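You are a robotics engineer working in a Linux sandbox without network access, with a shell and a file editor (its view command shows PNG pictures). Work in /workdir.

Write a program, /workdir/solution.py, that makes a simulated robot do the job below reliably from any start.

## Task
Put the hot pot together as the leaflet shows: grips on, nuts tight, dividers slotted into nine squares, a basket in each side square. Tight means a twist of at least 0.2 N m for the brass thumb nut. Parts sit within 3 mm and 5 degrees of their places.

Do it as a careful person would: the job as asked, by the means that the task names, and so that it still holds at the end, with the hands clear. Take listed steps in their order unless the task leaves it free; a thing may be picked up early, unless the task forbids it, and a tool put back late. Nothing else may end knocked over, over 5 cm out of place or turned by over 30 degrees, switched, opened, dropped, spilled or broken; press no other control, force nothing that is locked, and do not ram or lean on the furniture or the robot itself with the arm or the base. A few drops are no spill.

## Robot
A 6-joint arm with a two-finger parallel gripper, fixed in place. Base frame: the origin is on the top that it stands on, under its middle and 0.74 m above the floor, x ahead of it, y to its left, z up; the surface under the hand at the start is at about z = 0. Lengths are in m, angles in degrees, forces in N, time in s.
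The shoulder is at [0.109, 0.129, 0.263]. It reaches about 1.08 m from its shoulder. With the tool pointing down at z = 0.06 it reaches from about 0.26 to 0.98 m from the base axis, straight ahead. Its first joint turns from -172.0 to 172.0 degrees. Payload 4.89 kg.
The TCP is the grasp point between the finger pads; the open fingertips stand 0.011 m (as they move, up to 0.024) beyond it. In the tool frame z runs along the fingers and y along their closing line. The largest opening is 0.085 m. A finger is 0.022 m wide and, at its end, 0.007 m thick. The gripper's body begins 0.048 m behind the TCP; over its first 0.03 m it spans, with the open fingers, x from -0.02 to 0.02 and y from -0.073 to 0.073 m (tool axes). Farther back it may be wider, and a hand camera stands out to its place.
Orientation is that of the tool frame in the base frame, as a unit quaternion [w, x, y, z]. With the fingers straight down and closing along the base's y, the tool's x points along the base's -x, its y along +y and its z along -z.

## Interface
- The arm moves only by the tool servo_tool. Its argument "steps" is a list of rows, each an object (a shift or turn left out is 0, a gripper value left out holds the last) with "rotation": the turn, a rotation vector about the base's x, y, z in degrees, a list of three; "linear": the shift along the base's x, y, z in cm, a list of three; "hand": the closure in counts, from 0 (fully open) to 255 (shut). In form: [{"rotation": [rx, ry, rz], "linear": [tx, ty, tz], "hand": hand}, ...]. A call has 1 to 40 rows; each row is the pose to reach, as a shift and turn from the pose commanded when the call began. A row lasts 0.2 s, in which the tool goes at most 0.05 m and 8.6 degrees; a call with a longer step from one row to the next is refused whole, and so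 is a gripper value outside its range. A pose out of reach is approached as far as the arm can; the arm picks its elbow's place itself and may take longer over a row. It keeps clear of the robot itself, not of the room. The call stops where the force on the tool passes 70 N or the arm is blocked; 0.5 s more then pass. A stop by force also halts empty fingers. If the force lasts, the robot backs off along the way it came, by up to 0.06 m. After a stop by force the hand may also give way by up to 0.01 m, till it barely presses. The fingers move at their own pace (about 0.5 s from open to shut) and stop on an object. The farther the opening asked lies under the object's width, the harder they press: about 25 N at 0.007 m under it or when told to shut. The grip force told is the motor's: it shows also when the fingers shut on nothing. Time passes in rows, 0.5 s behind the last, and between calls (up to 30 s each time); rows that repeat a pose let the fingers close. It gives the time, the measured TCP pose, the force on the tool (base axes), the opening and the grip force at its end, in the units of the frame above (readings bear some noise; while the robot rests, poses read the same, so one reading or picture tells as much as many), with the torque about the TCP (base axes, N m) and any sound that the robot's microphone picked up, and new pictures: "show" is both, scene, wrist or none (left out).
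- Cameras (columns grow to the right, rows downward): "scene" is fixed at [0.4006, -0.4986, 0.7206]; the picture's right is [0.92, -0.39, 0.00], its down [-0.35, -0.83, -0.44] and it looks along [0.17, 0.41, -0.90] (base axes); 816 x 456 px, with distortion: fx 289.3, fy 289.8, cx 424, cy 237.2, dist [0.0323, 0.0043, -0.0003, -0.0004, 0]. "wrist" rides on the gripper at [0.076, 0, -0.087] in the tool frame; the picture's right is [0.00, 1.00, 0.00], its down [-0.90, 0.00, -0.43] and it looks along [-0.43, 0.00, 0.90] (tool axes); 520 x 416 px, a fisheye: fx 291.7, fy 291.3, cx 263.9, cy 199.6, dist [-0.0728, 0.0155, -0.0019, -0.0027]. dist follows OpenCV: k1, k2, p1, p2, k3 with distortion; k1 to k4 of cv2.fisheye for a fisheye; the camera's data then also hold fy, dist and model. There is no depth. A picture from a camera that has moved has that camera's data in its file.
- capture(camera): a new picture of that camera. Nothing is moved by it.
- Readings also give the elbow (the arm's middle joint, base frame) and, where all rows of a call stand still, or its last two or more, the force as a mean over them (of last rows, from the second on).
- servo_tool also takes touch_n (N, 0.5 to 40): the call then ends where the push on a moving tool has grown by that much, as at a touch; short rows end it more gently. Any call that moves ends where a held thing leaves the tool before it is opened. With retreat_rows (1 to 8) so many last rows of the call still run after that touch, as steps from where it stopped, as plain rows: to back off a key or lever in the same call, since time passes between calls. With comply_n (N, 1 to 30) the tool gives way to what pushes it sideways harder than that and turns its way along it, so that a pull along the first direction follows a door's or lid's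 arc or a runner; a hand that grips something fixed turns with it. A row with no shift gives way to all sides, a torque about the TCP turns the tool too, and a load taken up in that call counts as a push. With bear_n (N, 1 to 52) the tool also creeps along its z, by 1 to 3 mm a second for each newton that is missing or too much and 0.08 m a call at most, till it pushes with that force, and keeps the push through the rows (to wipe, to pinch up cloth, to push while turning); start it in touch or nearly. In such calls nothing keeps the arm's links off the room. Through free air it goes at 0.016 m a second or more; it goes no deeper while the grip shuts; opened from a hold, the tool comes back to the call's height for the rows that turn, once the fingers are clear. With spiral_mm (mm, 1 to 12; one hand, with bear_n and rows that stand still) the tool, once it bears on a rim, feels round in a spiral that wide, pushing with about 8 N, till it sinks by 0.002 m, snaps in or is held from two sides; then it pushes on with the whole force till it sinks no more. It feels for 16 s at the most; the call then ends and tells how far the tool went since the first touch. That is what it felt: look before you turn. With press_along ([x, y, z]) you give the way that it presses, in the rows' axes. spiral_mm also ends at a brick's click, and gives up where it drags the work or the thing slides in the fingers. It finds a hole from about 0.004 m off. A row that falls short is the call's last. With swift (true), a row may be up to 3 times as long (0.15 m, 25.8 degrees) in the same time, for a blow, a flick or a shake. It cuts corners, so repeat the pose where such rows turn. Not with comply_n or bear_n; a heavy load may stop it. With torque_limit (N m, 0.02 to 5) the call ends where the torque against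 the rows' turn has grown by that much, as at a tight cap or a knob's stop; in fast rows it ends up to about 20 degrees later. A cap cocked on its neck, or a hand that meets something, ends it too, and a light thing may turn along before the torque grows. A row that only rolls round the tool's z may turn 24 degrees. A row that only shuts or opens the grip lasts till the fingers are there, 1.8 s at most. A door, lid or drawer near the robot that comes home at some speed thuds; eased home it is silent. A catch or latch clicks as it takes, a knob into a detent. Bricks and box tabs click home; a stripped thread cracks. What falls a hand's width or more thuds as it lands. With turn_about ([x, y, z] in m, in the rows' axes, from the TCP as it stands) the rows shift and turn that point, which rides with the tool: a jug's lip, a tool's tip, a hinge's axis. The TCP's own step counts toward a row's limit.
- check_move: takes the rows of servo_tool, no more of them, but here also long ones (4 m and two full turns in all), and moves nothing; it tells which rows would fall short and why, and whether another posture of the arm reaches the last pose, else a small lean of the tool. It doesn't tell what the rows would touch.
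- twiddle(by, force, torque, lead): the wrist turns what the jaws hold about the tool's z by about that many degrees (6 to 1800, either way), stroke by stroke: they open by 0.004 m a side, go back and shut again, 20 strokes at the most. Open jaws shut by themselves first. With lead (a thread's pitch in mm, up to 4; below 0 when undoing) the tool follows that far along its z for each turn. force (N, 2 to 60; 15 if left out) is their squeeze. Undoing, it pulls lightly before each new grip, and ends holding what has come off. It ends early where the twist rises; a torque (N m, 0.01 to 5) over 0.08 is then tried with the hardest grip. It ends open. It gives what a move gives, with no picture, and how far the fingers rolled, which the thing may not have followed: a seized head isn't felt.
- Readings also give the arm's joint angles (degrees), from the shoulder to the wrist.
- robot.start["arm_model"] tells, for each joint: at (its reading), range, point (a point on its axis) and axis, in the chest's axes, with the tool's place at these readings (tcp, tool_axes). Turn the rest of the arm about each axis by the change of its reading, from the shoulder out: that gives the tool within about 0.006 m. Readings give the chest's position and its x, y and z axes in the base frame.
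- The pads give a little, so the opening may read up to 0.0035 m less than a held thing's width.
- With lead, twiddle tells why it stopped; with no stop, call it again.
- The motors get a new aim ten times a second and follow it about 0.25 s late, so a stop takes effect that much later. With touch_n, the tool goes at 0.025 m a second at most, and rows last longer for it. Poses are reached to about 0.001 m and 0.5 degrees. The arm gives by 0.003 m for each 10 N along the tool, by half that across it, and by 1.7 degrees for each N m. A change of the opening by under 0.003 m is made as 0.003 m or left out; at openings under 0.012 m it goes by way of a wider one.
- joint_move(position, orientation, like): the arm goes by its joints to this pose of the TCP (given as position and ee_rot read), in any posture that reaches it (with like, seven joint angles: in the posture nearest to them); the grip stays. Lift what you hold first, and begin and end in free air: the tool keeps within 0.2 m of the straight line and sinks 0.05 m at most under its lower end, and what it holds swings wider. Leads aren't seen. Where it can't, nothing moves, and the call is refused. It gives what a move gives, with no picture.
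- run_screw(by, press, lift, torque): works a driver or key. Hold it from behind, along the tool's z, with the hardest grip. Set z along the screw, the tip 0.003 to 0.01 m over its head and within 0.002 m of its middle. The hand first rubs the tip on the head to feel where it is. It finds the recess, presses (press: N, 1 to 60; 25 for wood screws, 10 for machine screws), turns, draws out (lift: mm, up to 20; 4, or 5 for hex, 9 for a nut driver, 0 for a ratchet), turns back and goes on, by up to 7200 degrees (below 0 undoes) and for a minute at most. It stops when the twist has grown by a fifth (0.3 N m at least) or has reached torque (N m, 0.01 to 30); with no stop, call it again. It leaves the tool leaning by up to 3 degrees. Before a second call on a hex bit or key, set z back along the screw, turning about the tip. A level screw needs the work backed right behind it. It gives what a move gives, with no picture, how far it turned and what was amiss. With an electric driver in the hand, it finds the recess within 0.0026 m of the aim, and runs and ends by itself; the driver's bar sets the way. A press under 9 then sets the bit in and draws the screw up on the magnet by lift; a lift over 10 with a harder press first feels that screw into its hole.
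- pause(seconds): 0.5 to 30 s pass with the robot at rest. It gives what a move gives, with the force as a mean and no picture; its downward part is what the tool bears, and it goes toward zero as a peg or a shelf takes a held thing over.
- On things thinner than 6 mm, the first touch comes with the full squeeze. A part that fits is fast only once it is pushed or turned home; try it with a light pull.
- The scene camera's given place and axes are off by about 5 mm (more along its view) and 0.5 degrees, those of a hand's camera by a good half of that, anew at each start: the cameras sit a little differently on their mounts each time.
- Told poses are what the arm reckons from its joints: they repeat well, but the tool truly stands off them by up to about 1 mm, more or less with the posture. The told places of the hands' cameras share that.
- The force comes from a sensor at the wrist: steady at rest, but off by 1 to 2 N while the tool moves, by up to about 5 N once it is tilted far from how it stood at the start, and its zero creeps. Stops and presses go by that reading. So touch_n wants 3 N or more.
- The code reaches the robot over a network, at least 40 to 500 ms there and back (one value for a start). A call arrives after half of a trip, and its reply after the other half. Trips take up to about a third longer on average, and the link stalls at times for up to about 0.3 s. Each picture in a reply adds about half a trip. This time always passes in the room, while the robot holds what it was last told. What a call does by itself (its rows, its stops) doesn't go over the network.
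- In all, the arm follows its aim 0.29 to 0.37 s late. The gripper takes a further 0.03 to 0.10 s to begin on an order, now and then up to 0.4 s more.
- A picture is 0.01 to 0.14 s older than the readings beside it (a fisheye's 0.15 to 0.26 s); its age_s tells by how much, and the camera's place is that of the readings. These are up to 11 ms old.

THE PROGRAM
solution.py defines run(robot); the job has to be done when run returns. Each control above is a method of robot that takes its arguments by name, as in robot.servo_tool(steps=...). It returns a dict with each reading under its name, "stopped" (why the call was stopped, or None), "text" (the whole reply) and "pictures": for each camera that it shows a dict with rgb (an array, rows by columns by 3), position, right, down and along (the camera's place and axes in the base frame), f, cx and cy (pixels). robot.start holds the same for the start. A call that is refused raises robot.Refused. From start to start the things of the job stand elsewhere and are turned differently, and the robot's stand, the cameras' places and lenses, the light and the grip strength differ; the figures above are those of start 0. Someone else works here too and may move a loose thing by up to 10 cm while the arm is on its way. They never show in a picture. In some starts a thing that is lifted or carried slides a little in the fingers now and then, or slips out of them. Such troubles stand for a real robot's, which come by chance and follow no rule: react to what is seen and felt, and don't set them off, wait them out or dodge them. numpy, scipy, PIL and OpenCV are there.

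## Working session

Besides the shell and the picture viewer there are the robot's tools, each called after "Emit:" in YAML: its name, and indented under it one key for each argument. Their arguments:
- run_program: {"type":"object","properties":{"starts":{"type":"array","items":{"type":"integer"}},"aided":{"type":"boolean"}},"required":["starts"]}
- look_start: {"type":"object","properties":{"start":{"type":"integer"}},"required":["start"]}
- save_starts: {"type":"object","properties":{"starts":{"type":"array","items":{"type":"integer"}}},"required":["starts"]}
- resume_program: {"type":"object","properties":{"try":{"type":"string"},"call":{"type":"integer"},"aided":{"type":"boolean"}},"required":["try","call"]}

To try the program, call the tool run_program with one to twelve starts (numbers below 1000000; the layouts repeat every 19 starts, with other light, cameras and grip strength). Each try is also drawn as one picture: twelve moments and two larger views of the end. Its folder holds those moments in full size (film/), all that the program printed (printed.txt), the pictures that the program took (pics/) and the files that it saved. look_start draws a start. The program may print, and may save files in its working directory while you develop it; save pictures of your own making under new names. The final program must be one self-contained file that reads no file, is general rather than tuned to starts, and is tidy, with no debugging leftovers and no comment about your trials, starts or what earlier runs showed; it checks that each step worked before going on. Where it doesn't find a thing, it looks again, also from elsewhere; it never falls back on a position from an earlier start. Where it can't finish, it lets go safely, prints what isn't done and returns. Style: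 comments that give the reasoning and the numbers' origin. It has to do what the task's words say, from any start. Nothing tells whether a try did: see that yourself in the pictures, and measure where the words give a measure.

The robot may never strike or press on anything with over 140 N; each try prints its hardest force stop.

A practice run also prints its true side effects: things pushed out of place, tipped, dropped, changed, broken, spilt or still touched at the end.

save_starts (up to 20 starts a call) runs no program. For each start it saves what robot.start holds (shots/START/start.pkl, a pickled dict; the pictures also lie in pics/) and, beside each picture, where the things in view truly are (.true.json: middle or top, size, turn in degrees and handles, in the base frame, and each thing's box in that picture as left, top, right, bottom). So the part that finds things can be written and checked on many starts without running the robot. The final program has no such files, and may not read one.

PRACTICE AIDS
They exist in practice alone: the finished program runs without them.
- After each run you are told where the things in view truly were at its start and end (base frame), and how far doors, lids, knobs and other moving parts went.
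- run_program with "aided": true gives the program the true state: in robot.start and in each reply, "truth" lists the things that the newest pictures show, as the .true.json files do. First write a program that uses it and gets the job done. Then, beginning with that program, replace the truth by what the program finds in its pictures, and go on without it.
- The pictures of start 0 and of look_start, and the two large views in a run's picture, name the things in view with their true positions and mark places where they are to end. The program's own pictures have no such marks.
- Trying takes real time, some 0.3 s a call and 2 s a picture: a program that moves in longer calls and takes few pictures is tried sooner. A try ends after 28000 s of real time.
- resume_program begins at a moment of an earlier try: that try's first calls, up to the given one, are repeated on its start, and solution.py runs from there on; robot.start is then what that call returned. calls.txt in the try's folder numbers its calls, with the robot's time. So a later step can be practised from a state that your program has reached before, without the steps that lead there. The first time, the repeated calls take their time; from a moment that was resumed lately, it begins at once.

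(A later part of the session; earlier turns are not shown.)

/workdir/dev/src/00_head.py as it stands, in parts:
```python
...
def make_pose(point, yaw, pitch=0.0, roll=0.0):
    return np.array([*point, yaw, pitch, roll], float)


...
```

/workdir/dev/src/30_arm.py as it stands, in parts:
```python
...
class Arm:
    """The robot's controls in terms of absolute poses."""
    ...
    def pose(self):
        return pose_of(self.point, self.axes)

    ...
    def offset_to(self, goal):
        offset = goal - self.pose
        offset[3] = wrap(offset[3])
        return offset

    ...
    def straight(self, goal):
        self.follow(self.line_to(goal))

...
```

```bash
cd /workdir/dev/src; cat 80_put.py 90_job.py dbg.py t4.py t5.py t_state.py
```

```text
# ---------------------------------------------------------------------------------- fitting

NUT_REST = 0.0775                              # the nut slides this low on the stud before it bites

# The height of a thing's foot from which it is felt down, with room for a slide in the jaws.
LEAD_IN = {"grip": STUD_TOP + 0.012, "nut": STUD_TOP + 0.012, "divider": RIM_TOP + 0.016, "basket": RIM_TOP + 0.016}
# So close to its seat's height a thing can't be standing on an edge any more, and may have slid
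# by as much. A grip may slide by more than that, so the camera has to follow it.
NEARLY_DOWN = {"grip": 0.003, "nut": 0.005, "divider": 0.018, "basket": 0.022}


class Seat:
    """A part's place in the pot's own axes, and the turns in which it fits there."""

    def __init__(self, kind, place, turns, slots_up=False):
        self.kind, self.place, self.turns, self.slots_up = kind, np.array(place), turns, slots_up

    def on(self, pot):
        return [upright(self.kind, pot.point(self.place), pot.yaw + turn) for turn in self.turns]


class Fitter(Picker):
    """Puts held things in their places on the pot."""
    spirals_left = 9               # feeling round may drag the pot by 5 mm, and it has to stay within 5 cm

    def fit_pot(self, views, leeway):
        """The pot by these pictures, and how well it fits. The edges of the baskets' knobs, and of
        what is held (then there is just one picture), would pass for the pot's own."""
        bodies = [basket.point(BODIES["basket"]) for basket in self.fitted("basket")]
        bodies += [self.load(self.held).skin] if self.held else []
        pot, share, _ = fit([view.without(bodies) for view in views], self.pot, leeway)
        note('pot', pot, share, (pot.place - self.pot.place) * 1e3)  #DBG
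        return upright(pot.kind, pot.place * [1, 1, 0], pot.yaw), share

    def look_into_pot(self, *yaws):
        """Measures the pot, which slides and turns when it is worked on, from above its middle. The
        camera's errors drop out between opposite yaws, and also with the one yaw that the hand will
        have at work. A fit that moves the pot far is repeated on new pictures."""
        away = 0.31 if self.held and self.held.kind == "basket" else 0.26
        for _ in range(4):
            views = [self.look_at(self.pot.point([0, 0, 0.06]), away, yaw + TURNS, (15, 0, 30)) for yaw in yaws]
            pot, share = self.fit_pot(views, ON_TABLE)
            if share > 0.4 and apart(pot.place, self.pot.place) < 0.015:
                self.pot = pot
                return
            for _, place, turn in spot_pots(views, self.pot.place, 0.15)[:1]:
                pot = upright(self.pot.kind, place, self.pot.yaw + wrap(turn - self.pot.yaw, 180.0))
                self.pot = fit(views, pot, ON_TABLE, (14, 6, 3))[0]
        raise Trouble("the pot is not where it was")

    def pot_stands(self, view, kind):
        """Checks the pot in a picture from just over a seat. From over its inside that also tells
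        its place as the hand sees it; over a lug too little of it shows for that."""
        pot, share = self.fit_pot([view], UNTURNED)
        inside = kind in ("divider", "basket")
        stands = share > 0.4 and apart(pot.place, self.pot.place) < (0.003 if inside else 0.008)
        if stands and inside:
            self.pot = pot
        return stands

    def press_down(self, height, force=6.0):
        """Feels straight down to a little under a height, and tells whether it met anything. A
        brush with a chamfer on the way doesn't end it."""
        for _ in range(3):
            before = self.arm.point[2]
            if not self.arm.feel(make_pose([*self.arm.point[:2], height - 0.007], *self.arm.pose[3:]), force):
                return False
            note('lowered', (self.arm.point[2] - height) * 1e3, self.arm.reading['ft_force'])  #DBG
            if self.arm.point[2] < height + 0.002 or before - self.arm.point[2] < 0.003:
                break
        return True

    def lower(self, seat, feel_round):
        """Feels the held thing down to its seat, and may feel round for that if it stands on an edge.
        A divider that then sinks with an end over 4 mm aside has gone down beside its guide."""
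        def height():
            return tool_pose(self.held, seat)[2]

        for on_edge in (False, True) if feel_round and self.spirals_left else (False,):
            if on_edge:
                self.spirals_left -= 1
                self.arm.servo([{}] * 5, bear_n=10.0, spiral_mm=2.5, press_along=[0, 0, -1])
                note('spiral', (self.arm.pose - tool_pose(self.held, seat))[:3] * 1e3, self.arm.offset_to(tool_pose(self.held, seat))[3:])  #DBG
                self.arm.straight(raised(self.arm.pose, 0.001))
            if not self.press_down(height()):
                return False
            if seat.kind == "grip" and self.arm.point[2] > height() + NEARLY_DOWN[seat.kind]:
                self.see_slide(self.arm.look())
            if self.arm.point[2] < height() + NEARLY_DOWN[seat.kind]:
                aside = np.abs((self.load(self.held).skin - seat.skin) @ seat.axes[:, 1]).max()
                note('aside', aside * 1e3)  #DBG
                return seat.kind != "divider" or aside < 0.004
        return False

    def put(self, seat):
        """Brings the held thing onto its seat, and still holds it. For what goes into the pot, a
        new look comes before feeling round, since that may shift it in the jaws."""
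        lift = LEAD_IN[seat.kind] - seat.place[2]
        for again in range(3):
            costs = self.seat_costs(self.held, self.width + 0.012, seat.on(self.pot))
            choice = costs.argmin()
            if costs[choice] == np.inf:
                raise Trouble(f"the hand cannot get to the {seat.kind}'s place")

            def lead_in():
                return raised(tool_pose(self.held, seat.on(self.pot)[choice]), lift)

            if again:
                self.look_into_pot(lead_in()[3])
            self.travel([lead_in()])
            view = self.arm.look()
            if not self.pot_stands(view, seat.kind) and not again:
                continue
            if seat.kind == "grip":
                self.see_slide(view)
            self.arm.settle_on(lead_in())
            if self.lower(seat.on(self.pot)[choice], feel_round=again or seat.kind in ("grip", "nut")):
                return
            self.arm.straight(raised(self.arm.pose, lead_in()[2] - self.arm.point[2]))
        raise Trouble(f"the {seat.kind} does not go into its place")

    def feel_top(self, point):
        """Presses lightly on a point with a fingertip, and tells how far above it something is met
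        (-0.007 if nothing is)."""
        self.arm.jaws(0.0)
        taps = [make_pose(point - 0.003 * heading(yaw + 90.0) + finger_reach(0.0) * UP, yaw)
                for yaw in self.arm.pose[3] + TURNS]
        tap = taps[self.travel([raised(tap, 0.035) for tap in taps])]
        proud = self.arm.point[2] - tap[2] if self.press_down(tap[2]) else -0.007
        self.arm.straight(raised(tap, HOVER))
        return proud

    def sits(self, seat, look):
        """Checks a part on its seat, by touch or in the picture that `look()` takes."""
        wanted = seat.on(self.pot)[0]
        if seat.kind == "divider":
            return abs(self.feel_top(wanted.point([0, 0, DIVIDER_HEIGHT]))) < 0.0025
        if seat.kind == "nut":
            return True            # taking it anew to turn it will tell
        view = look()
        if seat.kind == "basket":  # measured against the pot in the same picture, by its knob alone
            self.pot_stands(view, seat.kind)
            wanted = upright("knob", self.pot.point(seat.place), 0.0)
        seen, share, _ = fit([view], wanted, ON_TABLE, (10, 5, 2))
        note('sits', seat.kind, share, (seen.place - wanted.place) * 1e3)  #DBG
        return share > 0.35 and apart(seen.place, wanted.place) < 0.0022

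    def turn_nut(self, seat, proud, undo):
        """Turns down a nut that stands `proud` of its place, and tells whether the twist rose. It
        runs 5.5 mm on a 1 mm thread, after up to a turn to catch it. The stop at 0.25 N m is a
        quarter more than is asked and about all that a weak grip holds; fingers that slip on the
        tight nut still work it a little tighter."""
        lower = NUT_REST + NUT_HEIGHT - NUT_TOP - proud
        grasps = [Grasp(nut.moved(np.array([0, 0, -lower, 0, 0, 0])), 0, 0, 2 * NUT_RADIUS, 0.036, 0.0)
                  for nut in seat.on(self.pot)]
        grasps.sort(key=lambda grasp: self.turning([grasp.pose])[0])
        self.arm.jaws(grasps[0].opening)
        grasp = grasps[self.travel([raised(grasp.pose, HOVER) for grasp in grasps])]
        self.close_on(grasp)
        self.held = None
        if undo:
            self.arm.call("twiddle", by=-400, force=25, torque=0.5, lead=-1.0)
            note('undo', self.arm.pose[2:4] * [1e3, 1], [l for l in self.arm.reading['text'].split('\n')[12:]])  #DBG
        lowest = grasp.pose[2] - proud
        for torque in [0.25] * 8 + [0.22] * 3:
            lead = 1.0 if self.arm.point[2] > lowest + 0.0015 else 0.01    # no lower than the nut goes
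            tight = "torque" in self.arm.call("twiddle", by=720, force=15, torque=torque, lead=lead)
            note('twiddle', self.arm.pose[2:4] * [1e3, 1], [l for l in self.arm.reading['text'].split('\n')[12:]], [(t['centre'], t['yaw']) for t in self.arm.reading.get('truth', []) if 'nut' in t['name'] and t['centre'][2] > 0.05])  #DBG
            if tight:
                self.arm.call("twiddle", by=90, force=15, torque=0.32, lead=0.01)
                note('twiddle', [l for l in self.arm.reading['text'].split('\n')[12:]])  #DBG
                break
            if self.arm.point[2] < lowest - 0.001:
                self.arm.straight(raised(self.arm.pose, lowest - self.arm.point[2]))
        self.arm.straight(raised(self.arm.pose, HOVER))
        return tight

    def tighten(self, seat):
        """A nut is done when the twist has risen and its top is felt where a nut on the grip has
        it. One that binds higher up has caught askew, and is undone by a turn first."""
        top = self.pot.point([*seat.place[:2], NUT_TOP])
        proud, tight = NUT_REST + NUT_HEIGHT - NUT_TOP, False
        for _ in range(3):
            tight = self.turn_nut(seat, max(proud, 0.0), undo=tight and proud > 0)
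            proud = self.feel_top(top)
            if tight and abs(proud) < 0.0025:
                return
        raise Astray("the nut does not come tight on its grip", top)
# ---------------------------------------------------------------------------------- the job

ANY_TURN = range(0, 360, 15)
SEATS = ([Seat("grip", [side * STUD_X, 0.0, LUG_TOP], (90, -90)) for side in (1, -1)]
         + [Seat("nut", [side * STUD_X, 0.0, NUT_REST], ANY_TURN) for side in (1, -1)]
         + [Seat("divider", [0.0, side * SLOT_X, POT_FLOOR], (0, 180), slots_up=True) for side in (1, -1)]
         + [Seat("divider", [side * SLOT_X, 0.0, POT_FLOOR], (90, -90)) for side in (1, -1)]
         + [Seat("basket", SQUARE_X * heading(turn) + POT_FLOOR * UP, ANY_TURN) for turn in (0.0, 90.0, 180.0, 270.0)])


MOST_SETBACKS, MOST_STEPS = 8, 24              # on the way to one seat


class Job(Rescuer):
    def open_seats(self):
        """The empty seats of the leaflet's first step that is not done."""
        empty = [seat for seat in SEATS if seat not in self.filled]
        return [seat for seat in empty if (seat.kind, seat.slots_up) == (empty[0].kind, empty[0].slots_up)]

    def finish(self, seat):
        self.stray = None
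        if seat.kind == "nut":
            self.tighten(seat)
        self.filled.append(seat)
        self.lost = None
        self.pot.kind = POT_KINDS[len(self.fitted("grip"))]

    def fill(self, seat):
        if not self.held:
            self.arm.jaws(0.085)
            self.look_into_pot(self.arm.pose[3], self.arm.pose[3] + 180.0)
            if seat.kind == "divider":
                self.fetch_divider(seat.slots_up, seat.on(self.pot))
            else:
                self.fetch_part(seat.kind, seat.on(self.pot))
        self.put(seat)
        self.lost = self.pot.point(seat.place)         # till it is known to sit
        self.let_go()
        if not self.sits(seat, self.arm.look):
            raise Trouble(f"the {seat.kind} does not sit in its place")
        self.finish(seat)

    def inspect(self):
        """Only the baskets stand loose in the finished pot, so they are checked once more."""
        self.arm.jaws(0.085)
        self.look_into_pot(self.arm.pose[3], self.arm.pose[3] + 180.0)
        for seat in [seat for seat in self.filled if seat.kind == "basket"]:
            knob = seat.on(self.pot)[0].middle
            if not self.sits(seat, functools.partial(self.look_at, knob, 0.2)):
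                self.filled.remove(seat)
                raise Astray("a basket has left its place", knob)

    def mend(self, trouble):
        """Frees the hand after a setback. A part that would not go in is set down, to be taken anew."""
        if isinstance(trouble, Astray):
            self.lost = trouble.spot
        if self.held and not isinstance(trouble, Dropped):
            self.put_aside()
            self.move_on()
        else:
            self.back_off()

    def work(self):
        trouble, steps, setbacks = None, collections.Counter(), collections.Counter()
        while True:
            seats, stage = self.open_seats(), len(self.filled)
            steps[stage] += 1
            if steps[stage] > MOST_STEPS or setbacks[stage] > MOST_SETBACKS:
                raise Trouble("too many setbacks")
            note('==', seats[0].kind if seats else 'inspect', bool(trouble), self.lost)  #DBG
            try:
                if trouble:
                    self.mend(trouble)
                elif not seats:
                    return self.inspect()
                elif self.lost is None:
                    self.fill(seats[0])
                elif seat := self.recover(seats, setbacks[stage] // 2):
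                    self.finish(seat)
                trouble = None
            except Trouble as setback:
                print(f"Setback: {setback}")
                note('TROUBLE', setback)  #DBG
                trouble = setback
                setbacks[stage] += 1
                if isinstance(setback, Dropped):
                    self.held = None

    def leave(self):
        """Sets down what is still held, on a free spot or else right below, and takes the hand clear."""
        with contextlib.suppress(Trouble):
            if self.held:
                self.put_aside()
        with contextlib.suppress(Trouble):
            while self.held and not self.arm.feel(raised(self.arm.pose, -0.1), 4.0, pace=0.004):
                pass
        with contextlib.suppress(Trouble):
            self.back_off()


def run(robot):
    job = Job(robot)
    try:
        job.survey()
        job.work()
    except Trouble as trouble:
        job.leave()
        missing = [seat.kind for seat in SEATS if seat not in job.filled]
        print(f"Stopped: {trouble}. Not done: {', '.join(missing) or 'the last check'}.")

_LOG = open('log.txt', 'w')
_ROBOT = {'n': 0, 'clock': 0}
def _fmt(x):
    if isinstance(x, Thing):
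        return f"{x.kind}[{x.place[0]*1e3:.1f},{x.place[1]*1e3:.1f},{x.place[2]*1e3:.1f} yaw {x.yaw:.2f} tilt {np.degrees(x.axes[2,0]):.1f},{np.degrees(x.axes[2,1]):.1f}]"
    if isinstance(x, (float, np.floating)): return f"{x:.4g}"
    if isinstance(x, np.ndarray): return np.array2string(x, precision=4 if np.abs(x).max(initial=0) < 1.5 else 2, suppress_small=True, max_line_width=300)
    if isinstance(x, (list, tuple)): return '(' + ' '.join(_fmt(y) for y in x) + ')'
    return str(x)
def note(*a):
    _LOG.write(f"[{_ROBOT['n']} {_ROBOT['clock']}] " + ' '.join(_fmt(x) for x in a) + '\n'); _LOG.flush()
class _Spy:
    def __init__(s, r): s._r = r; s.start = r.start; s.Refused = r.Refused; s.calls = []
    def __getattr__(s, name):
        f = getattr(s._r, name)
        def g(**kw):
            r = f(**kw); _ROBOT['n'] += 1; _ROBOT['clock'] = r.get('clock', _ROBOT['clock'])
            s.calls.append((_ROBOT['n'], name, kw, {k: ({c: {a: b for a, b in p.items() if a != 'rgb'} for c, p in v.items()} if k == 'pictures' else v) for k, v in r.items()}))
            if r.get('stopped'): note('  STOP', name, r['stopped'].replace('the force on the tool changed by as much as was asked','touch').split('; the commanded')[0], r.get('position'), r.get('ft_force'), r.get('opening'))
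            snd = [l for l in r['text'].split('\n') if 'sound' in l or 'heard' in l]
            if snd: note('  SOUND', snd)
            return r
        return g
_run = run
def run(robot):
    import pickle, time
    spy = _Spy(robot); t = time.process_time()
    try: _run(spy)
    finally:
        note('cpu', time.process_time() - t); pickle.dump(spy.calls, open('calls.pkl', 'wb'))

# practice only: let go of the load part way, to try the recovery
_INJ = {'left': None, 'plan': None, 'count': 0}
_close_on, _let_go = Picker.close_on, Fitter.let_go
def _close(s, grasp):
    _close_on(s, grasp)
    if _INJ['plan'] and grasp.thing.place[2] < 0.05:
        _INJ['left'] = _INJ['plan'](grasp.thing.kind)
        if _INJ['left'] is not None: note('ARMED', grasp.thing.kind, _INJ['left'])
Picker.close_on = _close
_servo = Arm.servo
def _servo_inj(s, rows, **o):
    if _INJ['left'] is not None and ('touch_n' in o or 'hand' in rows[0]): _INJ['left'] = None
    if _INJ['left'] is not None and 'linear' in rows[0]:
        p = np.array([[0, 0, 0]] + [r['linear'] for r in rows]) / 100
        d = np.cumsum(np.linalg.norm(np.diff(p, axis=0), axis=1))
        if d[-1] > _INJ['left']:
            k = min(int(np.argmax(d > _INJ['left'])) + 1, len(rows) - 1); _INJ['left'] = None
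            rows = [dict(r) for r in rows[:k + 2]]
            for r in rows[k:]: r['hand'] = float(np.interp(min(0.085, s.opening + 0.025), JAW_OPENINGS, JAW_COUNTS))
            _servo(s, rows, **o); _servo(s, [{'hand': 255.0}] * 3)
            note('INJECTED', s.point)
            raise Dropped("it slipped out of the fingers", s.point)
        _INJ['left'] -= d[-1]
    return _servo(s, rows, **o)
Arm.servo = _servo_inj
ANY_TURN = range(0, 360, 15)
SEATS = ([Seat("grip", [side * STUD_X, 0.0, LUG_TOP], (90, -90)) for side in (1, -1)]
         + [Seat("nut", [side * STUD_X, 0.0, NUT_REST], ANY_TURN) for side in (1, -1)]
         + [Seat("divider", [0.0, side * SLOT_X, POT_FLOOR], (0, 180), slots_up=True) for side in (1, -1)]
         + [Seat("divider", [side * SLOT_X, 0.0, POT_FLOOR], (90, -90)) for side in (1, -1)]
         + [Seat("basket", SQUARE_X * heading(turn) + POT_FLOOR * UP, ANY_TURN) for turn in (0.0, 90.0, 180.0, 270.0)])


def run(robot):
    j = Fitter(robot); j.survey()
    rng = np.random.default_rng(int(abs(j.arm.mount[0]) * 1e9))
    k = rng.integers(0, 5)
    def go(seat, drop):
        _INJ['plan'] = (lambda kind: 9.0) if drop else None
        try:
            if seat.kind == 'divider':
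                def plan(kind): return rng.uniform(0.06, 0.13 + apart(j.arm.point, j.pot.place))
                _INJ['plan'] = plan if drop else None
                j.fetch_divider(seat.slots_up, seat.on(j.pot))
            else:
                def plan(kind): return rng.uniform(0.06, 0.12 + apart(j.arm.point, j.pot.point(seat.place)))
                _INJ['plan'] = plan if drop else None
                j.fetch_part(seat.kind, seat.on(j.pot))
            j.put(seat); j.let_go(); j.filled.append(seat)
        except Dropped:
            j.held = None; spot = j.arm.point * [1, 1, 0]
            j.arm.straight(raised(j.arm.pose, 0.06)); j.arm.jaws(0.085); ns = []
            y0 = j.arm.pose[3]
            for turn in (0, 90, 180, 270):
                try: j.look_at(spot + 0.03 * UP, 0.32, y0 + turn + TURNS[:5], (25, 10, 0)); ns.append(_ROBOT['n'])
                except NoWay: pass
            note('DROP', seat.kind, *ns)
            return False
        except Trouble as t:
            note('TROUBLE', t)
            if j.held: raise
            return False
        return True
    try:
        for i, seat in enumerate(SEATS[4:8]):
            if not go(seat, i >= k): break
        for seat in SEATS[8:11] + SEATS[:1] + SEATS[2:3]:
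            go(seat, True)
    except Trouble as t: note('END', t)
def restore(robot, mount, bias, pot, room, rack, filled, parts=()):
    j = Job(robot); j.arm.mount = np.r_[np.array(mount[:3]) * 1e-3, np.radians(mount[3:])]; j.arm.bias[:2] = np.array(bias) * 1e-3; j.arm.take(j.arm.reading)
    P = lambda kind, p: upright(kind, [p[0] * 1e-3, p[1] * 1e-3, 0], p[2])
    j.pot = P(POT_KINDS[min(2, filled)], pot); j.room = [P('leaflet', room[0]), P('wall', room[1])]; j.rack = P('rack', rack)
    j.filled = list(SEATS[:filled]); j.parts = [P(p[0], p[1:]) for p in parts]
    return j
def true_flat(j):
    return [(t['centre'], t['yaw'], t['tilt']) for t in j.arm.reading.get('truth', []) if t['name'] == 'divider' and 20 < t['tilt'] < 160]
def run(robot):
    j = restore(robot, [2.2,0.68,3.49,-0.1501,0.0253,-0.3448], [-0.72,0.45], (583,-310,0.3), [(555,-505,-84),(553,-735,-90.5)], (859,-200,77.5), 7)
    a = j.arm; a.straight(raised(a.pose, 0.05)); a.look(); print(true_flat(j))
    def raw(rows, **o): return a.call('servo_tool', steps=rows, **o)
    def jaws(w): raw([{'hand': float(np.interp(w, JAW_OPENINGS, JAW_COUNTS))}] * 3); return a.opening
    zt = None
    for h, close in ((.8, .057), (.4, .057), (0, .057), (.8, .055), (.4, .055), (0, .055), (-.5, .056), (.4, .051), (0, .051)):
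        c, yaw, _ = true_flat(j)[0]; yaw = wrap(yaw, 180)
        p = np.array([c[0], c[1], 0])
        jaws(0.064); top = make_pose(p + 0.1 * UP, yaw)
        j.travel([top]); a.straight(raised(top, -0.07))
        if zt is None:
            a.feel(raised(top, -0.09), 3.0, pace=0.001); zt = a.point[2]; print('touch', zt, a.reading['ft_force']); a.straight(raised(top, -0.07))
        goal = make_pose([*p[:2], zt + 0.0015 + h * 1e-3], yaw)
        for k in range(12):
            a.straight(goal); o = a.offset_to(goal)
            if abs(o[2]) < 0.00017 and abs(o[5]) < 0.3: break
        z1, f1 = a.point[2], a.reading['ft_force'][2]
        w = jaws(close); z2, f2, g = a.point[2], a.reading['ft_force'][2], a.reading['grip_force']
        stop = raw([{'linear': [0, 0, 0.2 * i]} for i in range(1, 11)]); raw([{}] * 2, show='wrist')
        print(h, close, 'z %.1f f %.1f roll %.1f| closed %.1f z %.1f f %.1f grip %.1f| lifted %.1f grip %.1f' % (z1 * 1e3, f1, o[5], w * 1e3, z2 * 1e3, f2, g, a.opening * 1e3, a.reading['grip_force']), stop[:20], true_flat(j))
        raw([{'linear': [0, 0, -0.2 * i]} for i in range(1, 11)], touch_n=3.0); raw([{'linear': [0, 0, 0.1]}] * 2); jaws(0.07); a.straight(raised(a.pose, 0.09)); a.look()
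def restore(robot, mount, bias, pot, room, rack, filled, parts=()):
    j = Job(robot); j.arm.mount = np.r_[np.array(mount[:3]) * 1e-3, np.radians(mount[3:])]; j.arm.bias[:2] = np.array(bias) * 1e-3; j.arm.take(j.arm.reading)
    P = lambda kind, p: upright(kind, [p[0] * 1e-3, p[1] * 1e-3, 0], p[2])
    j.pot = P(POT_KINDS[min(2, filled)], pot); j.room = [P('leaflet', room[0]), P('wall', room[1])]; j.rack = P('rack', rack)
    j.filled = list(SEATS[:filled]); j.parts = [P(p[0], p[1:]) for p in parts]
    return j
def true_flat(j):
    return [(t['centre'], t['yaw'], t['tilt']) for t in j.arm.reading.get('truth', []) if t['name'] == 'divider' and 20 < t['tilt'] < 160]
```

```bash
cd /workdir/dev/src; cat 85_recover.py
```

```text
# ---------------------------------------------------------------------------------- recovering

MOST_LEAN = 63.0                               # of the tool, beyond which the wrist comes too low
X, Y = np.eye(3)[:2]
ROUND = heading(np.arange(0.0, 180.0, 15.0))

# Where a part that lies any way up can be pinched: (point, closing line, width, cost). Holds far
# from the middle cost more, since the part may pivot in them.
HOLDS = {"grip": [([x, 0.0, MIDDLES["grip"]], axis, width, 80.0 * abs(x)) for x in (0.0, 0.028, -0.028)
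                  for axis, width in ((Y, 2 * GRIP_HALF[1]), (UP, GRIP_HEIGHT))]
         + [(MIDDLES["grip"] * UP, X, 2 * GRIP_HALF[0], 4.0)],
         "nut": [(MIDDLES["nut"] * UP, axis, 2 * NUT_RADIUS, 0.0) for axis in ROUND]
         + [(NUT_HEIGHT / 2 * UP, UP, NUT_HEIGHT, 3.0)],
         "basket": [(MIDDLES["basket"] * UP, axis, 2 * KNOB_RADIUS, 0.0) for axis in ROUND]
         + [(BASKET_RIM / 2 * UP, axis, 2 * BASKET_RADIUS, 6.0) for axis in ROUND],
         "divider": [([x, 0.0, z], axis, width, 50.0 * abs(x)) for x in (0.0, 0.05, -0.05, 0.07, -0.07, 0.09, -0.09)
                     for z, axis, width in ((DIVIDER_HEIGHT - 0.006, Y, 0.002), (0.006, Y, 0.002),
                                            (DIVIDER_HEIGHT / 2, UP, DIVIDER_HEIGHT))]}

Pinch = collections.namedtuple("Pinch", "cost pose width opening held")


def turned(axis, angle):
    return Rotation.from_rotvec(np.radians(angle) * np.asarray(axis)).as_matrix()


def lean_of(axes):
    return np.degrees(np.arccos(np.clip(-axes[..., 2, 2], -1.0, 1.0)))


def pinches(part):
    """Ways to pinch a part from above or at a slant, deep between the pads or at their very tips.
    The pads may take a divider's faces askew, as it turns into line with them when lifted."""
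    found = []
    for point, axis, width, cost in HOLDS[part.kind]:
        across = Y if abs(axis[0]) > 0.99 else unit(np.cross(axis, np.cross(X, axis)))
        skews = (0, 15, -15, 30, -30) if width < 0.003 else (0,)
        sides = (0.0,) if part.kind == "divider" else (0.0, 0.007, -0.007)
        opening = min(0.085, width + (0.010 if width == DIVIDER_HEIGHT else 0.015))
        for sign, turn, skew in itertools.product((1, -1), range(0, 360, 15), skews):
            own = turned(axis, turn) @ np.column_stack([across, sign * axis, np.cross(across, sign * axis)])
            axes = part.axes @ turned(X, skew) @ own
            if lean_of(axes) > MOST_LEAN:
                continue
            for side, past in itertools.product(sides, (0.008, 0.005, 0.002)):
                on_pad = np.array([side, 0.0, finger_reach(width) - past])
                effort = cost + (lean_of(axes) / 35) ** 2 + abs(skew) / 15 + 150 * abs(side) + 400 * (0.008 - past)
                found.append(Pinch(effort, pose_of(part.point(point) - axes @ on_pad, axes), width, opening,
                                   Thing(part.kind, on_pad - point @ own, own.T)))
    return found


def backed(poses, by):
    """Poses drawn back along their own fingers."""
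    return poses - by * np.concatenate([tool_axes(poses)[..., 2], np.zeros_like(poses[..., 3:])], -1)


def gap_to(points, balls):
    return (np.linalg.norm(points[:, None] - balls[:, :3], axis=-1) - balls[:, 3]).min()


class Rescuer(Fitter):
    """Finds a part that has fallen or lies awkwardly, and stands it up on a free spot. Each time
    that it has let go of the part it looks at it anew, so it does not matter how the part settles."""

    def look_around(self, target, away, tilts, yaw):
        """Pictures of a point from four sides, each at the first tilt that has it in plain sight."""
        views, blocks = [], self.details()
        for side in yaw + np.arange(0.0, 360.0, 90.0):
            eyes = [target + away * turned(heading(side + 90.0), -tilt) @ UP for tilt in tilts]
            clear = [tilt for tilt, eye in zip(tilts, eyes) if in_sight(target[None], eye, blocks)]
            with contextlib.suppress(NoWay):
                views.append(self.look_at(target, away, side + TURNS[:5], clear or [min(tilts)]))
        return views

    def seen_near(self, views, kind, spot, reach):
        """Parts of a kind near a spot that are not where one is known to be, the plainest first."""
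        if len(views) < 2:
            return []
        if kind == "divider":
            fits = [fit_plate(views, spot, reach, self.racked + self.fitted(kind), self.details())]
        else:
            known = [part for part in self.parts if part.kind == kind] + self.fitted(kind)
            views = [view.without([part.point(BODIES[kind]) for part in known]) for view in views]
            fits = [fit_body(views, kind, point, self.details())
                    for point in crossings(views, kind, spot, reach, self.details())[:3]]
        note('near', [(part, share) for part, share in fits])  #DBG
        return [part for part, share in sorted(fits, key=lambda pair: -pair[1]) if share > 0.4]

    def locate(self, kind, spot):
        """Looks for a stray part round a spot, and failing that all over the table. What shows
        there is then measured from closer by and at more of a slant."""
        for centre in [spot, *self.table_pieces()]:
            inward = min(1.0, 0.85 / apart(centre, SHOULDER))
            target = (SHOULDER + inward * (centre - SHOULDER)) * [1, 1, 0] + 0.08 * UP
            views = self.look_around(target, 0.29, (25, 10), self.arm.pose[3])
            for self.stray in self.seen_near(views, kind, target, 0.3):
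                away = 0.2 if kind in ("grip", "nut") else 0.26
                yaw = self.stray.yaw + 90.0 * round(wrap(self.arm.pose[3] - self.stray.yaw) / 90.0)
                close = self.look_around(self.stray.middle, away, (40, 25, 10, 55), yaw)
                found = self.seen_near(close if len(close) > 2 else close + views, kind, self.stray.middle, 0.06)
                if found:
                    self.stray = found[0]
                    self.update_parts(views, target, 0.2)
                    return
            self.stray = None
            if views:
                self.update_parts(views, target, 0.2)
        raise Trouble(f"the {kind} is nowhere to be seen")

    def free_spots(self, room):
        """Places well on the table and within easy reach that have this much room round them."""
        plan = Plan(self.overview, self.pot.place, 0.5, 0.0, 0.02)
        on_table = plan.mean_over(plan.share("table"), ring(0.0, room + 0.03), room + 0.03, 0.0) > 0.8
        gaps = distance(plan.points, self.blocks(but=[self.stray]) + STAND)
        awkward = np.maximum(0.0, np.abs(np.linalg.norm((plan.points - SHOULDER)[..., :2], axis=-1) - 0.6) - 0.1)
        worth = 1.0 + np.minimum(gaps, room + 0.08) - awkward - 0.1 * np.linalg.norm(plan.points - self.arm.point, axis=-1)
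        return [place for _, place, _ in plan.peaks(lambda _: worth, [0.0], 0.0, 0.07, on_table & (gaps > room))[:10]]

    def can_pinch(self, poses, opening, width, blocks):
        """For poses at which the jaws shut or open, the least gap on the hand's way there."""
        gaps = np.minimum(*[clearance(poses, hand_balls(jaws), blocks) for jaws in (opening, width)])
        for way in (backed(poses, 0.015), *(raised(backed(poses, 0.03), lift) for lift in (0.0, 0.025, 0.05, 0.1))):
            free = gaps > 0
            if free.any():
                gaps[free] = np.minimum(gaps[free], clearance(way[free], hand_balls(opening), blocks))
        return gaps

    def free_pinches(self, part):
        """The pinches with which the hand gets to a part, the best first. The fingertips have to
        rub on the table to catch the edges of a divider that lies flat on it."""
        floor = block(part.place, 0.0, 0.0, 0.0, -0.004 if part.kind == "divider" else -0.001, 5.0)
        blocks = [b for b in self.details() if distance(part.middle, [b]) < 0.35]
        found = []
        for (width, opening), group in itertools.groupby(sorted(pinches(part), key=lambda pinch: pinch.width),
                                                         lambda pinch: (pinch.width, pinch.opening)):
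            body = hand_balls(width)[hand_balls(width)[:, 2] < -0.03]
            group = [pinch for pinch in group if gap_to(pinch.held.skin, body) > 0.002]
            poses = np.array([pinch.pose for pinch in group]).reshape(-1, 6)
            gaps = self.can_pinch(poses, opening, width, blocks)
            over_floor = clearance(poses, hand_balls(width), [floor])
            found += [pinch._replace(cost=pinch.cost + 500.0 * max(0.0, 0.006 - gap))
                      for pinch, gap, over in zip(group, gaps, over_floor) if gap > 0.0005 and over > 0]
        return sorted(found, key=lambda pinch: pinch.cost)

    def table_pose(self, held, width, up, slack, spots):
        """The best pose for letting go of a part on the table, with `up` (in the tool's axes)
        within `slack` of upright; or None."""
        lean = math.degrees(math.acos(np.clip(-up[2], -1.0, 1.0)))
        opening = min(0.085, width + 0.012)
        for eased in np.linspace(0.0, min(slack, lean), 4):
            if lean - eased > MOST_LEAN:
                continue
            upward = turned(unit(np.cross(UP, up) + 1e-9), eased) @ up
            balls, skin = hand_balls(opening), held.skin
            height = max(-(skin @ upward).min(), (balls[:, 3] - balls[:, :3] @ upward).max() - 0.002)
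            if height + (skin @ upward).min() > 0.005:
                continue           # the hand would meet the table first, and the part would fall
            leans = np.degrees([math.asin(-upward[0]), math.atan2(-upward[1], -upward[2])])
            for spot in spots:
                poses = np.array([make_pose(height * UP, yaw, *leans) for yaw in np.arange(0.0, 360.0, 20.0)])
                poses[:, :2] = (spot - tool_axes(poses) @ skin.mean(0))[:, :2]
                gaps = np.minimum(self.can_pinch(poses, opening, width, self.blocks(but=[self.stray])),
                                  posture(poses)[0] / 2)
                if gaps.max() > 0.003:
                    return poses[np.argmax(np.minimum(gaps, 0.015) - 0.002 * self.turning(poses) - (gaps <= 0.003))]
        return None

    def rim_places(self):
        """Where a divider can lie across the pot's rim, its top edge standing 17 mm out over it,
        so that the hand can take it by its faces and stand it up."""
        places = []
        for turn, side in itertools.product((90, -90, 100, -100, 80, -80), (1, -1)):
            out = heading(self.pot.yaw + turn)
            axes = np.column_stack([side * np.cross(UP, out), side * UP, out])
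            divider = Thing("divider", self.pot.place + 0.075 * out + (RIM_TOP + 0.001) * UP, axes)
            if side < 0 and places and np.allclose(places[-1].place, divider.place):
                places.append(divider)
            elif side > 0 and any(pinch.held.axes[2, 2] < -0.7 for pinch in self.free_pinches(divider)):
                places.append(divider)
        return places

    def plan_move(self, part, skip):
        """A pinch and a pose at which to let go that bring a part nearer to standing upright: at
        once if that can be done; else by way of its side (a nut) or of the pot's rim (a divider);
        else just out into the open. The `skip` best pinches have failed before."""
        spots = self.free_spots(0.12 if part.kind == "divider" else 0.06)
        options = self.free_pinches(part)

        def on_table(up, slack):
            return lambda pinch: self.table_pose(pinch.held, pinch.width, up(pinch.held.axes), slack, spots)

        def on_rim(pinch):
            poses = np.array([tool_pose(pinch.held, place) for place in rim]).reshape(-1, 6)
            poses = poses[lean_of(tool_axes(poses)) < MOST_LEAN]
            free = self.can_pinch(poses, pinch.opening, pinch.width, self.details()) > 0.0005
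            return poses[free][0] if free.any() and pinch.width > 0.003 else None

        def nearer(axis):
            return -axis * np.sign(axis[2] + 1e-9)

        if part.kind == "divider":
            stages = [on_table(lambda axes: axes[:, 2], 0.0), on_rim, on_table(lambda axes: nearer(axes[:, 1]), 55.0)]
        elif part.kind == "grip":
            stages = [on_table(lambda axes: nearer(axes[:, 2]), 48.0)]
        else:
            stages = [on_table(lambda axes: axes[:, 2], 15.0),
                      on_table(lambda axes: unit(axes[2, 2] * axes[:, 2] - UP + 1e-9), 12.0)]
        for stage in stages:
            rim = self.rim_places() if stage is on_rim else []
            tried, plans = set(), []
            for pinch in options:
                key = (pinch.width, *pinch.held.axes.round(2).ravel())
                goal = None if key in tried else stage(pinch)
                tried.add(key)
                if goal is not None:
                    plans.append((pinch.cost + (lean_of(tool_axes(goal)) / 35) ** 2, pinch, goal))
                if len(plans) > 5 + skip:
                    break
            if plans:
                note('stage', stages.index(stage), len(options), len(plans))  #DBG
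                return sorted(plans, key=lambda plan: plan[0])[skip % len(plans)][1:]
        raise Trouble(f"the hand cannot get at the {part.kind} where it lies")

    def reach_in(self, pose):
        """Goes to just behind a pose among the pot's or the rack's pieces, coming from above."""
        near = backed(pose, 0.03)
        self.travel([raised(near, lift) for lift in (0.05, 0.075, 0.1, 0.13)])
        if self.arm.feel(near, 6.0, pace=0.005):
            raise Trouble("the hand met something on its way down")
        self.arm.settle_on(near)

    def lift_out(self):
        """Lifts what is held, first 2 cm the way in which it comes free most easily."""
        start, blocks = self.arm.pose, self.details() + TABLE
        skin = self.load(self.held).skin

        def ease(step):
            way = np.array([step / 3, step, step + 0.02 * UP, step + 0.04 * UP, step + 0.07 * UP])
            hand = clearance(start + np.pad(way, ((0, 0), (0, 3))), hand_balls(self.width), blocks)
            load = distance(skin + way[:, None], blocks).min(1)
            return np.minimum(hand, 0.003).sum() + np.minimum(load, 0.003).sum() + 0.1 * step[2]

        step = max([0.02 * UP, *rings((0.012, 0.016), (0.018, 0.008))[::2]], key=ease)
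        note('lift', step * 1e3)  #DBG
        if self.arm.feel(shifted(start, step), 15.0) or self.arm.feel(shifted(start, step + 0.07 * UP), 15.0, pace=0.005):
            self.arm.feel(start, 8.0)
            kind, self.held = self.held.kind, None
            raise Trouble(f"the {kind} is caught on something")

    def pinch(self, pinch):
        self.arm.jaws(pinch.opening)
        self.reach_in(pinch.pose)
        self.arm.feel(pinch.pose, 6.0)
        if np.linalg.norm(self.arm.point - pinch.pose[:3]) > 0.004:
            raise Trouble("the fingers met something short of the part")
        self.width = self.arm.jaws(0.0)
        note('pinch', pinch.pose, pinch.width, pinch.held.place * 1e3, self.width, self.arm.reading['ft_force'])  #DBG
        if not -min(0.004, pinch.width / 2) < self.width - pinch.width < 0.008:
            raise Trouble(f"the jaws shut to {self.width * 1000:.1f} mm, which is no {pinch.held.kind}")
        self.width, self.held = pinch.width, pinch.held
        self.lift_out()
        self.stray = self.lost = None

    def set_down(self, goal):
        """Feels the held part down till it stands, and loosens the jaws."""
        self.travel([raised(goal, lift) for lift in (0.05, 0.075, 0.1)])
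        self.arm.settle_on(raised(goal, 0.02))
        self.press_down(goal[2], 4.0)
        note('set down', self.arm.pose, (self.arm.point[2] - goal[2]) * 1e3)  #DBG
        self.stray, self.held = self.load(self.held), None
        self.lost = self.stray.middle
        self.arm.straight(raised(self.arm.pose, 0.001))
        self.arm.jaws(min(0.085, self.width + 0.012))

    def back_off(self):
        """Loosens the jaws and, from among the things, draws the hand back along its fingers and up."""
        self.held = None
        if self.arm.opening < 0.08:
            self.arm.jaws(max(0.014, self.arm.opening + 0.005))
        if self.arm.point[2] < OVER_PARTS:
            self.arm.feel(backed(self.arm.pose, 0.03), 15.0, pace=0.005)
            self.arm.straight(from_polar(above(to_polar(self.arm.pose), self.arm.point[2] + 0.08)[None])[0])

    def take_anew(self):
        """Shifts the loose jaws along a divider that stands on the table, to hold it as usual."""
        divider = upright("divider", self.stray.middle * [1, 1, 0], self.stray.yaw)
        turn = 0 if abs(wrap(self.arm.pose[3] - divider.yaw)) < 90 else 180
        grasp = Grasp(divider, turn, -25, 0.002, 0.014, 0.0)
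        self.arm.straight(grasp.pose)
        shift, plain = divider_shift(self.arm.look(), divider, ends=(near_end(divider, self.arm.axes),))
        note('anew', shift * 1e3, plain)  #DBG
        if plain > 0.3 and abs(shift) < 0.015:
            grasp = grasp.on(divider.moved(np.array([shift, 0, 0, 0, 0, 0])))
        self.close_on(grasp)
        self.stray = self.lost = None
        self.arm.straight(raised(self.arm.pose, 0.11))

    def put_aside(self):
        """Stands the held part on a free spot, from where it can be taken anew."""
        kind = self.held.kind
        goal = self.table_pose(self.held, self.width, self.held.axes[:, 2], 0.0 if kind == "divider" else 15.0,
                               self.free_spots(0.12 if kind == "divider" else 0.06))
        if goal is None:
            raise Trouble(f"there is no free spot for the {kind}")
        self.set_down(goal)

    def seat_under(self, part, seats):
        """The one of these seats on which a part sits properly, if any."""
        for seat in seats:
            off = min(np.linalg.norm(part.place - place.place) + 0.0005 * part.tilt
                      + (0.0 if part.kind in ROUND_KINDS else 0.001 * abs(wrap(part.yaw - place.yaw)))
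                      for place in seat.on(self.pot))
            if off < 0.01 and self.sits(seat, lambda: self.look_at(part.middle, 0.2)):
                return seat
        return None

    def stands_ready(self, part, seats):
        """Whether a part stands so that it can be fetched as usual; if so, it is listed for that."""
        if part.kind == "divider":
            along, across, _ = np.abs((part.middle - self.rack.place) @ self.rack.axes)
            high = abs(part.middle[2] + DIVIDER_HEIGHT / 2 - RACK_TOP)
            return part.tilt < 7 and high < 0.003 and along < 0.03 and across < 0.07
        standing = upright(part.kind, part.place * [1, 1, 0], part.yaw)
        if part.tilt < 10 and abs(part.place[2]) < 0.003 and self.best_grasp(
                [standing], seats[0].on(self.pot), lambda _: self.blocks(but=[self.stray])):
            self.parts.append(standing)
            return True
        return False

    def recover(self, seats, attempt):
        """Finds the lost part and, unless it is fine where it lies, moves it once. Returns the seat
        that it turns out to sit on, if any. A divider that is stood up stays in the hand."""
        kind = seats[0].kind
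        self.arm.jaws(0.085)
        self.look_into_pot(self.arm.pose[3])
        self.locate(kind, self.lost)
        part, self.lost = self.stray, self.stray.middle
        if (kind == "grip" and part.tilt > 90) or (kind == "divider" and not seats[0].slots_up):
            part = part.flipped()
        note('located', part, part.tilt)  #DBG
        seat = self.seat_under(part, seats)
        if seat:
            return seat
        if self.stands_ready(part, seats):
            self.stray = self.lost = None
            return None
        if kind == "divider" and part.skin[:, 2].max() < 0.005:
            part = centred(kind, part.middle * [1, 1, 0] + 0.001 * UP, flat_axes(part))
        pinch, goal = self.plan_move(part, attempt)
        self.pinch(pinch)
        self.set_down(goal)
        self.move_on()
        return None

    def move_on(self):
        """After setting a part down: a divider that stands would fall, so the hand stays on it."""
        if self.stray.kind == "divider" and self.stray.tilt < 5:
            self.take_anew()
        else:
            self.back_off()


def flat_axes(divider):
    """A divider's axes once it is laid quite flat."""
    y = np.sign(divider.axes[2, 1]) * UP
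    x = heading(bearing(divider.axes[:, 0]))
    return np.column_stack([x, y, np.cross(x, y)])
```

```bash
cd /workdir/dev; cat ed.py build.sh log.sh runlib.py; cat > src/t6.py <<'EOF'
def run(robot):
    a = Arm(robot); rng = np.random.default_rng(1)
    res = {1.0: [], 0.7: [], 0.5: []}
    base = make_pose([0.5, 0.0, 0.35], a.pose[3])
    a.straight(base)
    for k in range(30):
        goal = base + np.r_[rng.uniform(-0.08, 0.08, 3) * [1, 1, 0.3], rng.uniform(-30, 30), rng.uniform(-20, 5), 0]
        gain = [1.0, 0.7, 0.5][k % 3]
        a.straight(goal); errs = []
        for i in range(6):
            o = a.offset_to(goal); errs.append(np.r_[o[:3] * 1e3, np.abs(o[3:]).max()])
            a.straight(a.pose + gain * o)
        res[gain].append(errs)
    for g, e in res.items():
        e = np.array(e); print(g); print(np.sqrt((e ** 2).mean(0)).round(2))
        print(e[0].round(2))
EOF
./build.sh t6.py
```

```text
def sub(f,a,b):
    f='/workdir/dev/src/'+f
    s=open(f).read(); assert s.count(a)==1,(f,a,s.count(a)); open(f,'w').write(s.replace(a,b))
def between(f,a,b,new):
    f='/workdir/dev/src/'+f
    s=open(f).read(); assert s.count(a)==1,(f,a,s.count(a)); i=s.index(a); j=s.index(b,i) if b else len(s)
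    open(f,'w').write(s[:i]+new+s[j:])
#!/bin/bash
# build.sh [final | test-file]
cd /workdir
if [ "$1" = final ]; then cat dev/src/[0-9][0-9]_*.py | grep -v '#DBG' > solution.py
elif [ -n "$1" ]; then cat dev/src/[0-9][0-9]_*.py dev/src/$1 dev/src/dbg.py > solution.py
else cat dev/src/[0-9][0-9]_*.py dev/src/dbg.py > solution.py; fi
python3 -m py_compile solution.py && wc -l solution.py
#!/bin/bash
# log.sh start [grep pattern]
d=$(ls -d /workdir/runs/*_start$1 | tail -1)
grep -v 'spot \|rack rack' $d/log.txt | grep -E "${2:-.}" | cut -c1-${3:-200}
exec(open('/workdir/dev/lib.py').read())
def mount_of(run):
    l=[x for x in open(f'/workdir/runs/{run}/log.txt') if 'calib' in x][0]
    a=re.findall(r'\[([-\d. e]+)\]',l.split('calib')[1]); m=np.array(a[0].split(),float)*1e-3; r=np.radians(np.array(a[1].split(),float)); return np.r_[m,r]
class Run:
    def __init__(s,run):
        if not os.path.isdir(f'/workdir/runs/{run}'): run=os.path.basename(sorted(glob.glob(f'/workdir/runs/*_start{run}'))[-1])
        s.run=run; s.calls=pickle.load(open(f'/workdir/runs/{run}/calls.pkl','rb')); s.by={c[0]:c for c in s.calls}
        try: s.mount=mount_of(run)
        except Exception: s.mount=np.zeros(6)
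        ns=[c[0] for c in s.calls if 'wrist' in (c[3].get('pictures') or {})]
        at={tuple(np.round(json.load(open(p[:-4]+".json"))["position"],5))+(round(json.load(open(p[:-4]+".json")).get("age_s",0),3),):p for p in pics(run)}
        key=lambda d:tuple(np.round(d["position"],5))+(round(d.get("age_s",0),3),)
        s.png=dict(zip(ns,pics(run)[1:])) if len(pics(run))==len(ns)+1 else {n:at[key(s.by[n][3]["pictures"]["wrist"])] for n in ns if key(s.by[n][3]["pictures"]["wrist"]) in at}
    def arm(s,n):
        class R: start=s.by[n][3]
        a=Arm(R); a.mount=s.mount; return a
    def view(s,n): return view_of(s.png[n],s.by[n][3]['opening'],s.mount)
    def img(s,n):
        im=cv2.imread(s.png[n]); cv2.putText(im,str(n),(230,410),0,0.7,(0,255,255),2); return im
    def truth(s,n,name=''): return [(t['name'],t['centre'],t['yaw'],t['tilt']) for t in s.by[n][3].get('truth',[]) if name in t['name']]
    def show(s,ns,cols=3):
        tile([s.img(n) for n in ns if n in s.png],cols)
    def last(s,k,upto=10**9): return [n for n in s.png if n<=upto][-k:]
def drawfit(r,n,t,S=2,reach=3,box=(0,0,520,330)):
    v=r.view(n); x0,y0,w,h=box
    im=cv2.resize(r.img(n)[y0:y0+h,x0:x0+w],None,fx=S,fy=S,interpolation=cv2.INTER_CUBIC)
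    pts,edges,nor,_=trace(v,t,reach)
    f=lambda u:tuple(np.round(((u-[x0,y0]+.5)*S-.5)*16).astype(int))
    for u in v.project(t.point(OUTLINES[t.kind][0]((v.place-t.place)@t.axes)[:,0])): cv2.circle(im,f(u),12,(255,255,0),-1,cv2.LINE_AA,4)
    miss=((v.project(t.point(pts))-edges)*nor).sum(1)
    for u,m in zip(edges,miss): cv2.circle(im,f(u),24,(0,0,255) if abs(m)<1 else (255,0,255),-1,cv2.LINE_AA,4)
    return im
2440 solution.py
```

Emit:
run_program:
  starts: [0]

```text
start 0: the program ran to its end; ended at 375 s after 211 calls; force stops 0; side effects: none; picture: runs/028_start0/film.png
truly, at the start (base frame, m): hot pot middle [0.58, -0.306, 0.042], turned -180.0 degrees; divider middle [0.918, -0.213, 0.039], turned -102.0 degrees; divider middle [0.879, -0.204, 0.039], turned -102.0 degrees; divider middle [0.839, -0.196, 0.039], turned -102.0 degrees; divider middle [0.8, -0.187, 0.039], turned -102.0 degrees; dipping basket middle [0.574, -0.111, 0.055], turned 140.0 degrees; dipping basket middle [0.094, -0.444, 0.055], turned -120.0 degrees; dipping basket middle [0.324, -0.289, 0.055], turned -45.0 degrees; dipping basket middle [0.225, -0.304, 0.055], turned 6.0 degrees; wooden grip middle [0.235, -0.521, 0.007], turned 116.0 degrees; wooden grip middle [0.415, -0.047, 0.007], turned 61.0 degrees; brass thumb nut middle [0.366, -0.424, 0.007], turned -165.0 degrees; brass thumb nut middle [0.283, -0.404, 0.007], turned -81.0 degrees
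truly, at the end (base frame, m): hot pot middle [0.58, -0.306, 0.042], turned -180.0 degrees; divider middle [0.918, -0.213, 0.039], turned -102.0 degrees; divider middle [0.879, -0.204, 0.039], turned -102.0 degrees; divider middle [0.839, -0.196, 0.039], turned -102.0 degrees; divider middle [0.8, -0.187, 0.039], turned -102.0 degrees; dipping basket middle [0.574, -0.111, 0.055], turned 140.0 degrees; dipping basket middle [0.094, -0.444, 0.055], turned -120.0 degrees; dipping basket middle [0.324, -0.289, 0.055], turned -45.0 degrees; dipping basket middle [0.225, -0.304, 0.055], turned 6.0 degrees; wooden grip middle [0.235, -0.521, 0.007], turned 116.0 degrees; wooden grip middle [0.415, -0.047, 0.007], turned 61.0 degrees; brass thumb nut middle [0.366, -0.424, 0.007], turned -165.0 degrees; brass thumb nut middle [0.283, -0.404, 0.007], turned -81.0 degrees
1.0
[[0.48 0.28 0.53 0.3 ]
 [0.41 0.47 0.33 0.23]
 [0.45 0.42 0.4  0.21]
 [0.3  0.41 0.39 0.35]
 [0.43 0.53 0.22 0.25]
 [0.34 0.39 0.24 0.29]]
[[ 0.19 -0.23 -0.88  0.27]
 [ 0.09 -0.33  0.52  0.19]
 [ 0.09 -0.23  0.42  0.19]
 [-0.51  0.17 -0.78  0.53]
 [-0.01  0.87  0.12  0.27]
 [ 0.69 -0.23  0.32  0.19]]
0.7
[[0.36 0.63 0.35 0.29]
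 [0.43 0.41 0.39 0.21]
 [0.28 0.39 0.37 0.23]
 [0.26 0.32 0.35 0.23]
 [0.33 0.32 0.25 0.24]
 [0.38 0.21 0.39 0.2 ]]
[[ 0.23 -1.17 -0.16  0.16]
 [-0.47  0.43 -0.06  0.16]
 [-0.47  0.33 -0.06  0.16]
 [ 0.43  0.03  0.14  0.31]
 [ 0.33  0.03  0.14  0.16]
 [ 0.33  0.03  0.14  0.16]]
0.5
[[0.47 0.35 0.37 0.29]
 [0.44 0.36 0.24 0.24]
 [0.37 0.24 0.44 0.21]
 [0.46 0.33 0.26 0.26]
 [0.32 0.4  0.33 0.23]
 [0.45 0.25 0.32 0.23]]
[[-0.74 -0.5  -0.37  0.41]
 [-0.34  0.2  -0.47  0.17]
 [-0.34  0.2  -0.37  0.28]
 [-0.34  0.2  -0.37  0.28]
 [ 0.56 -0.2   0.63  0.33]
 [ 0.56  0.   -0.67  0.17]]
```

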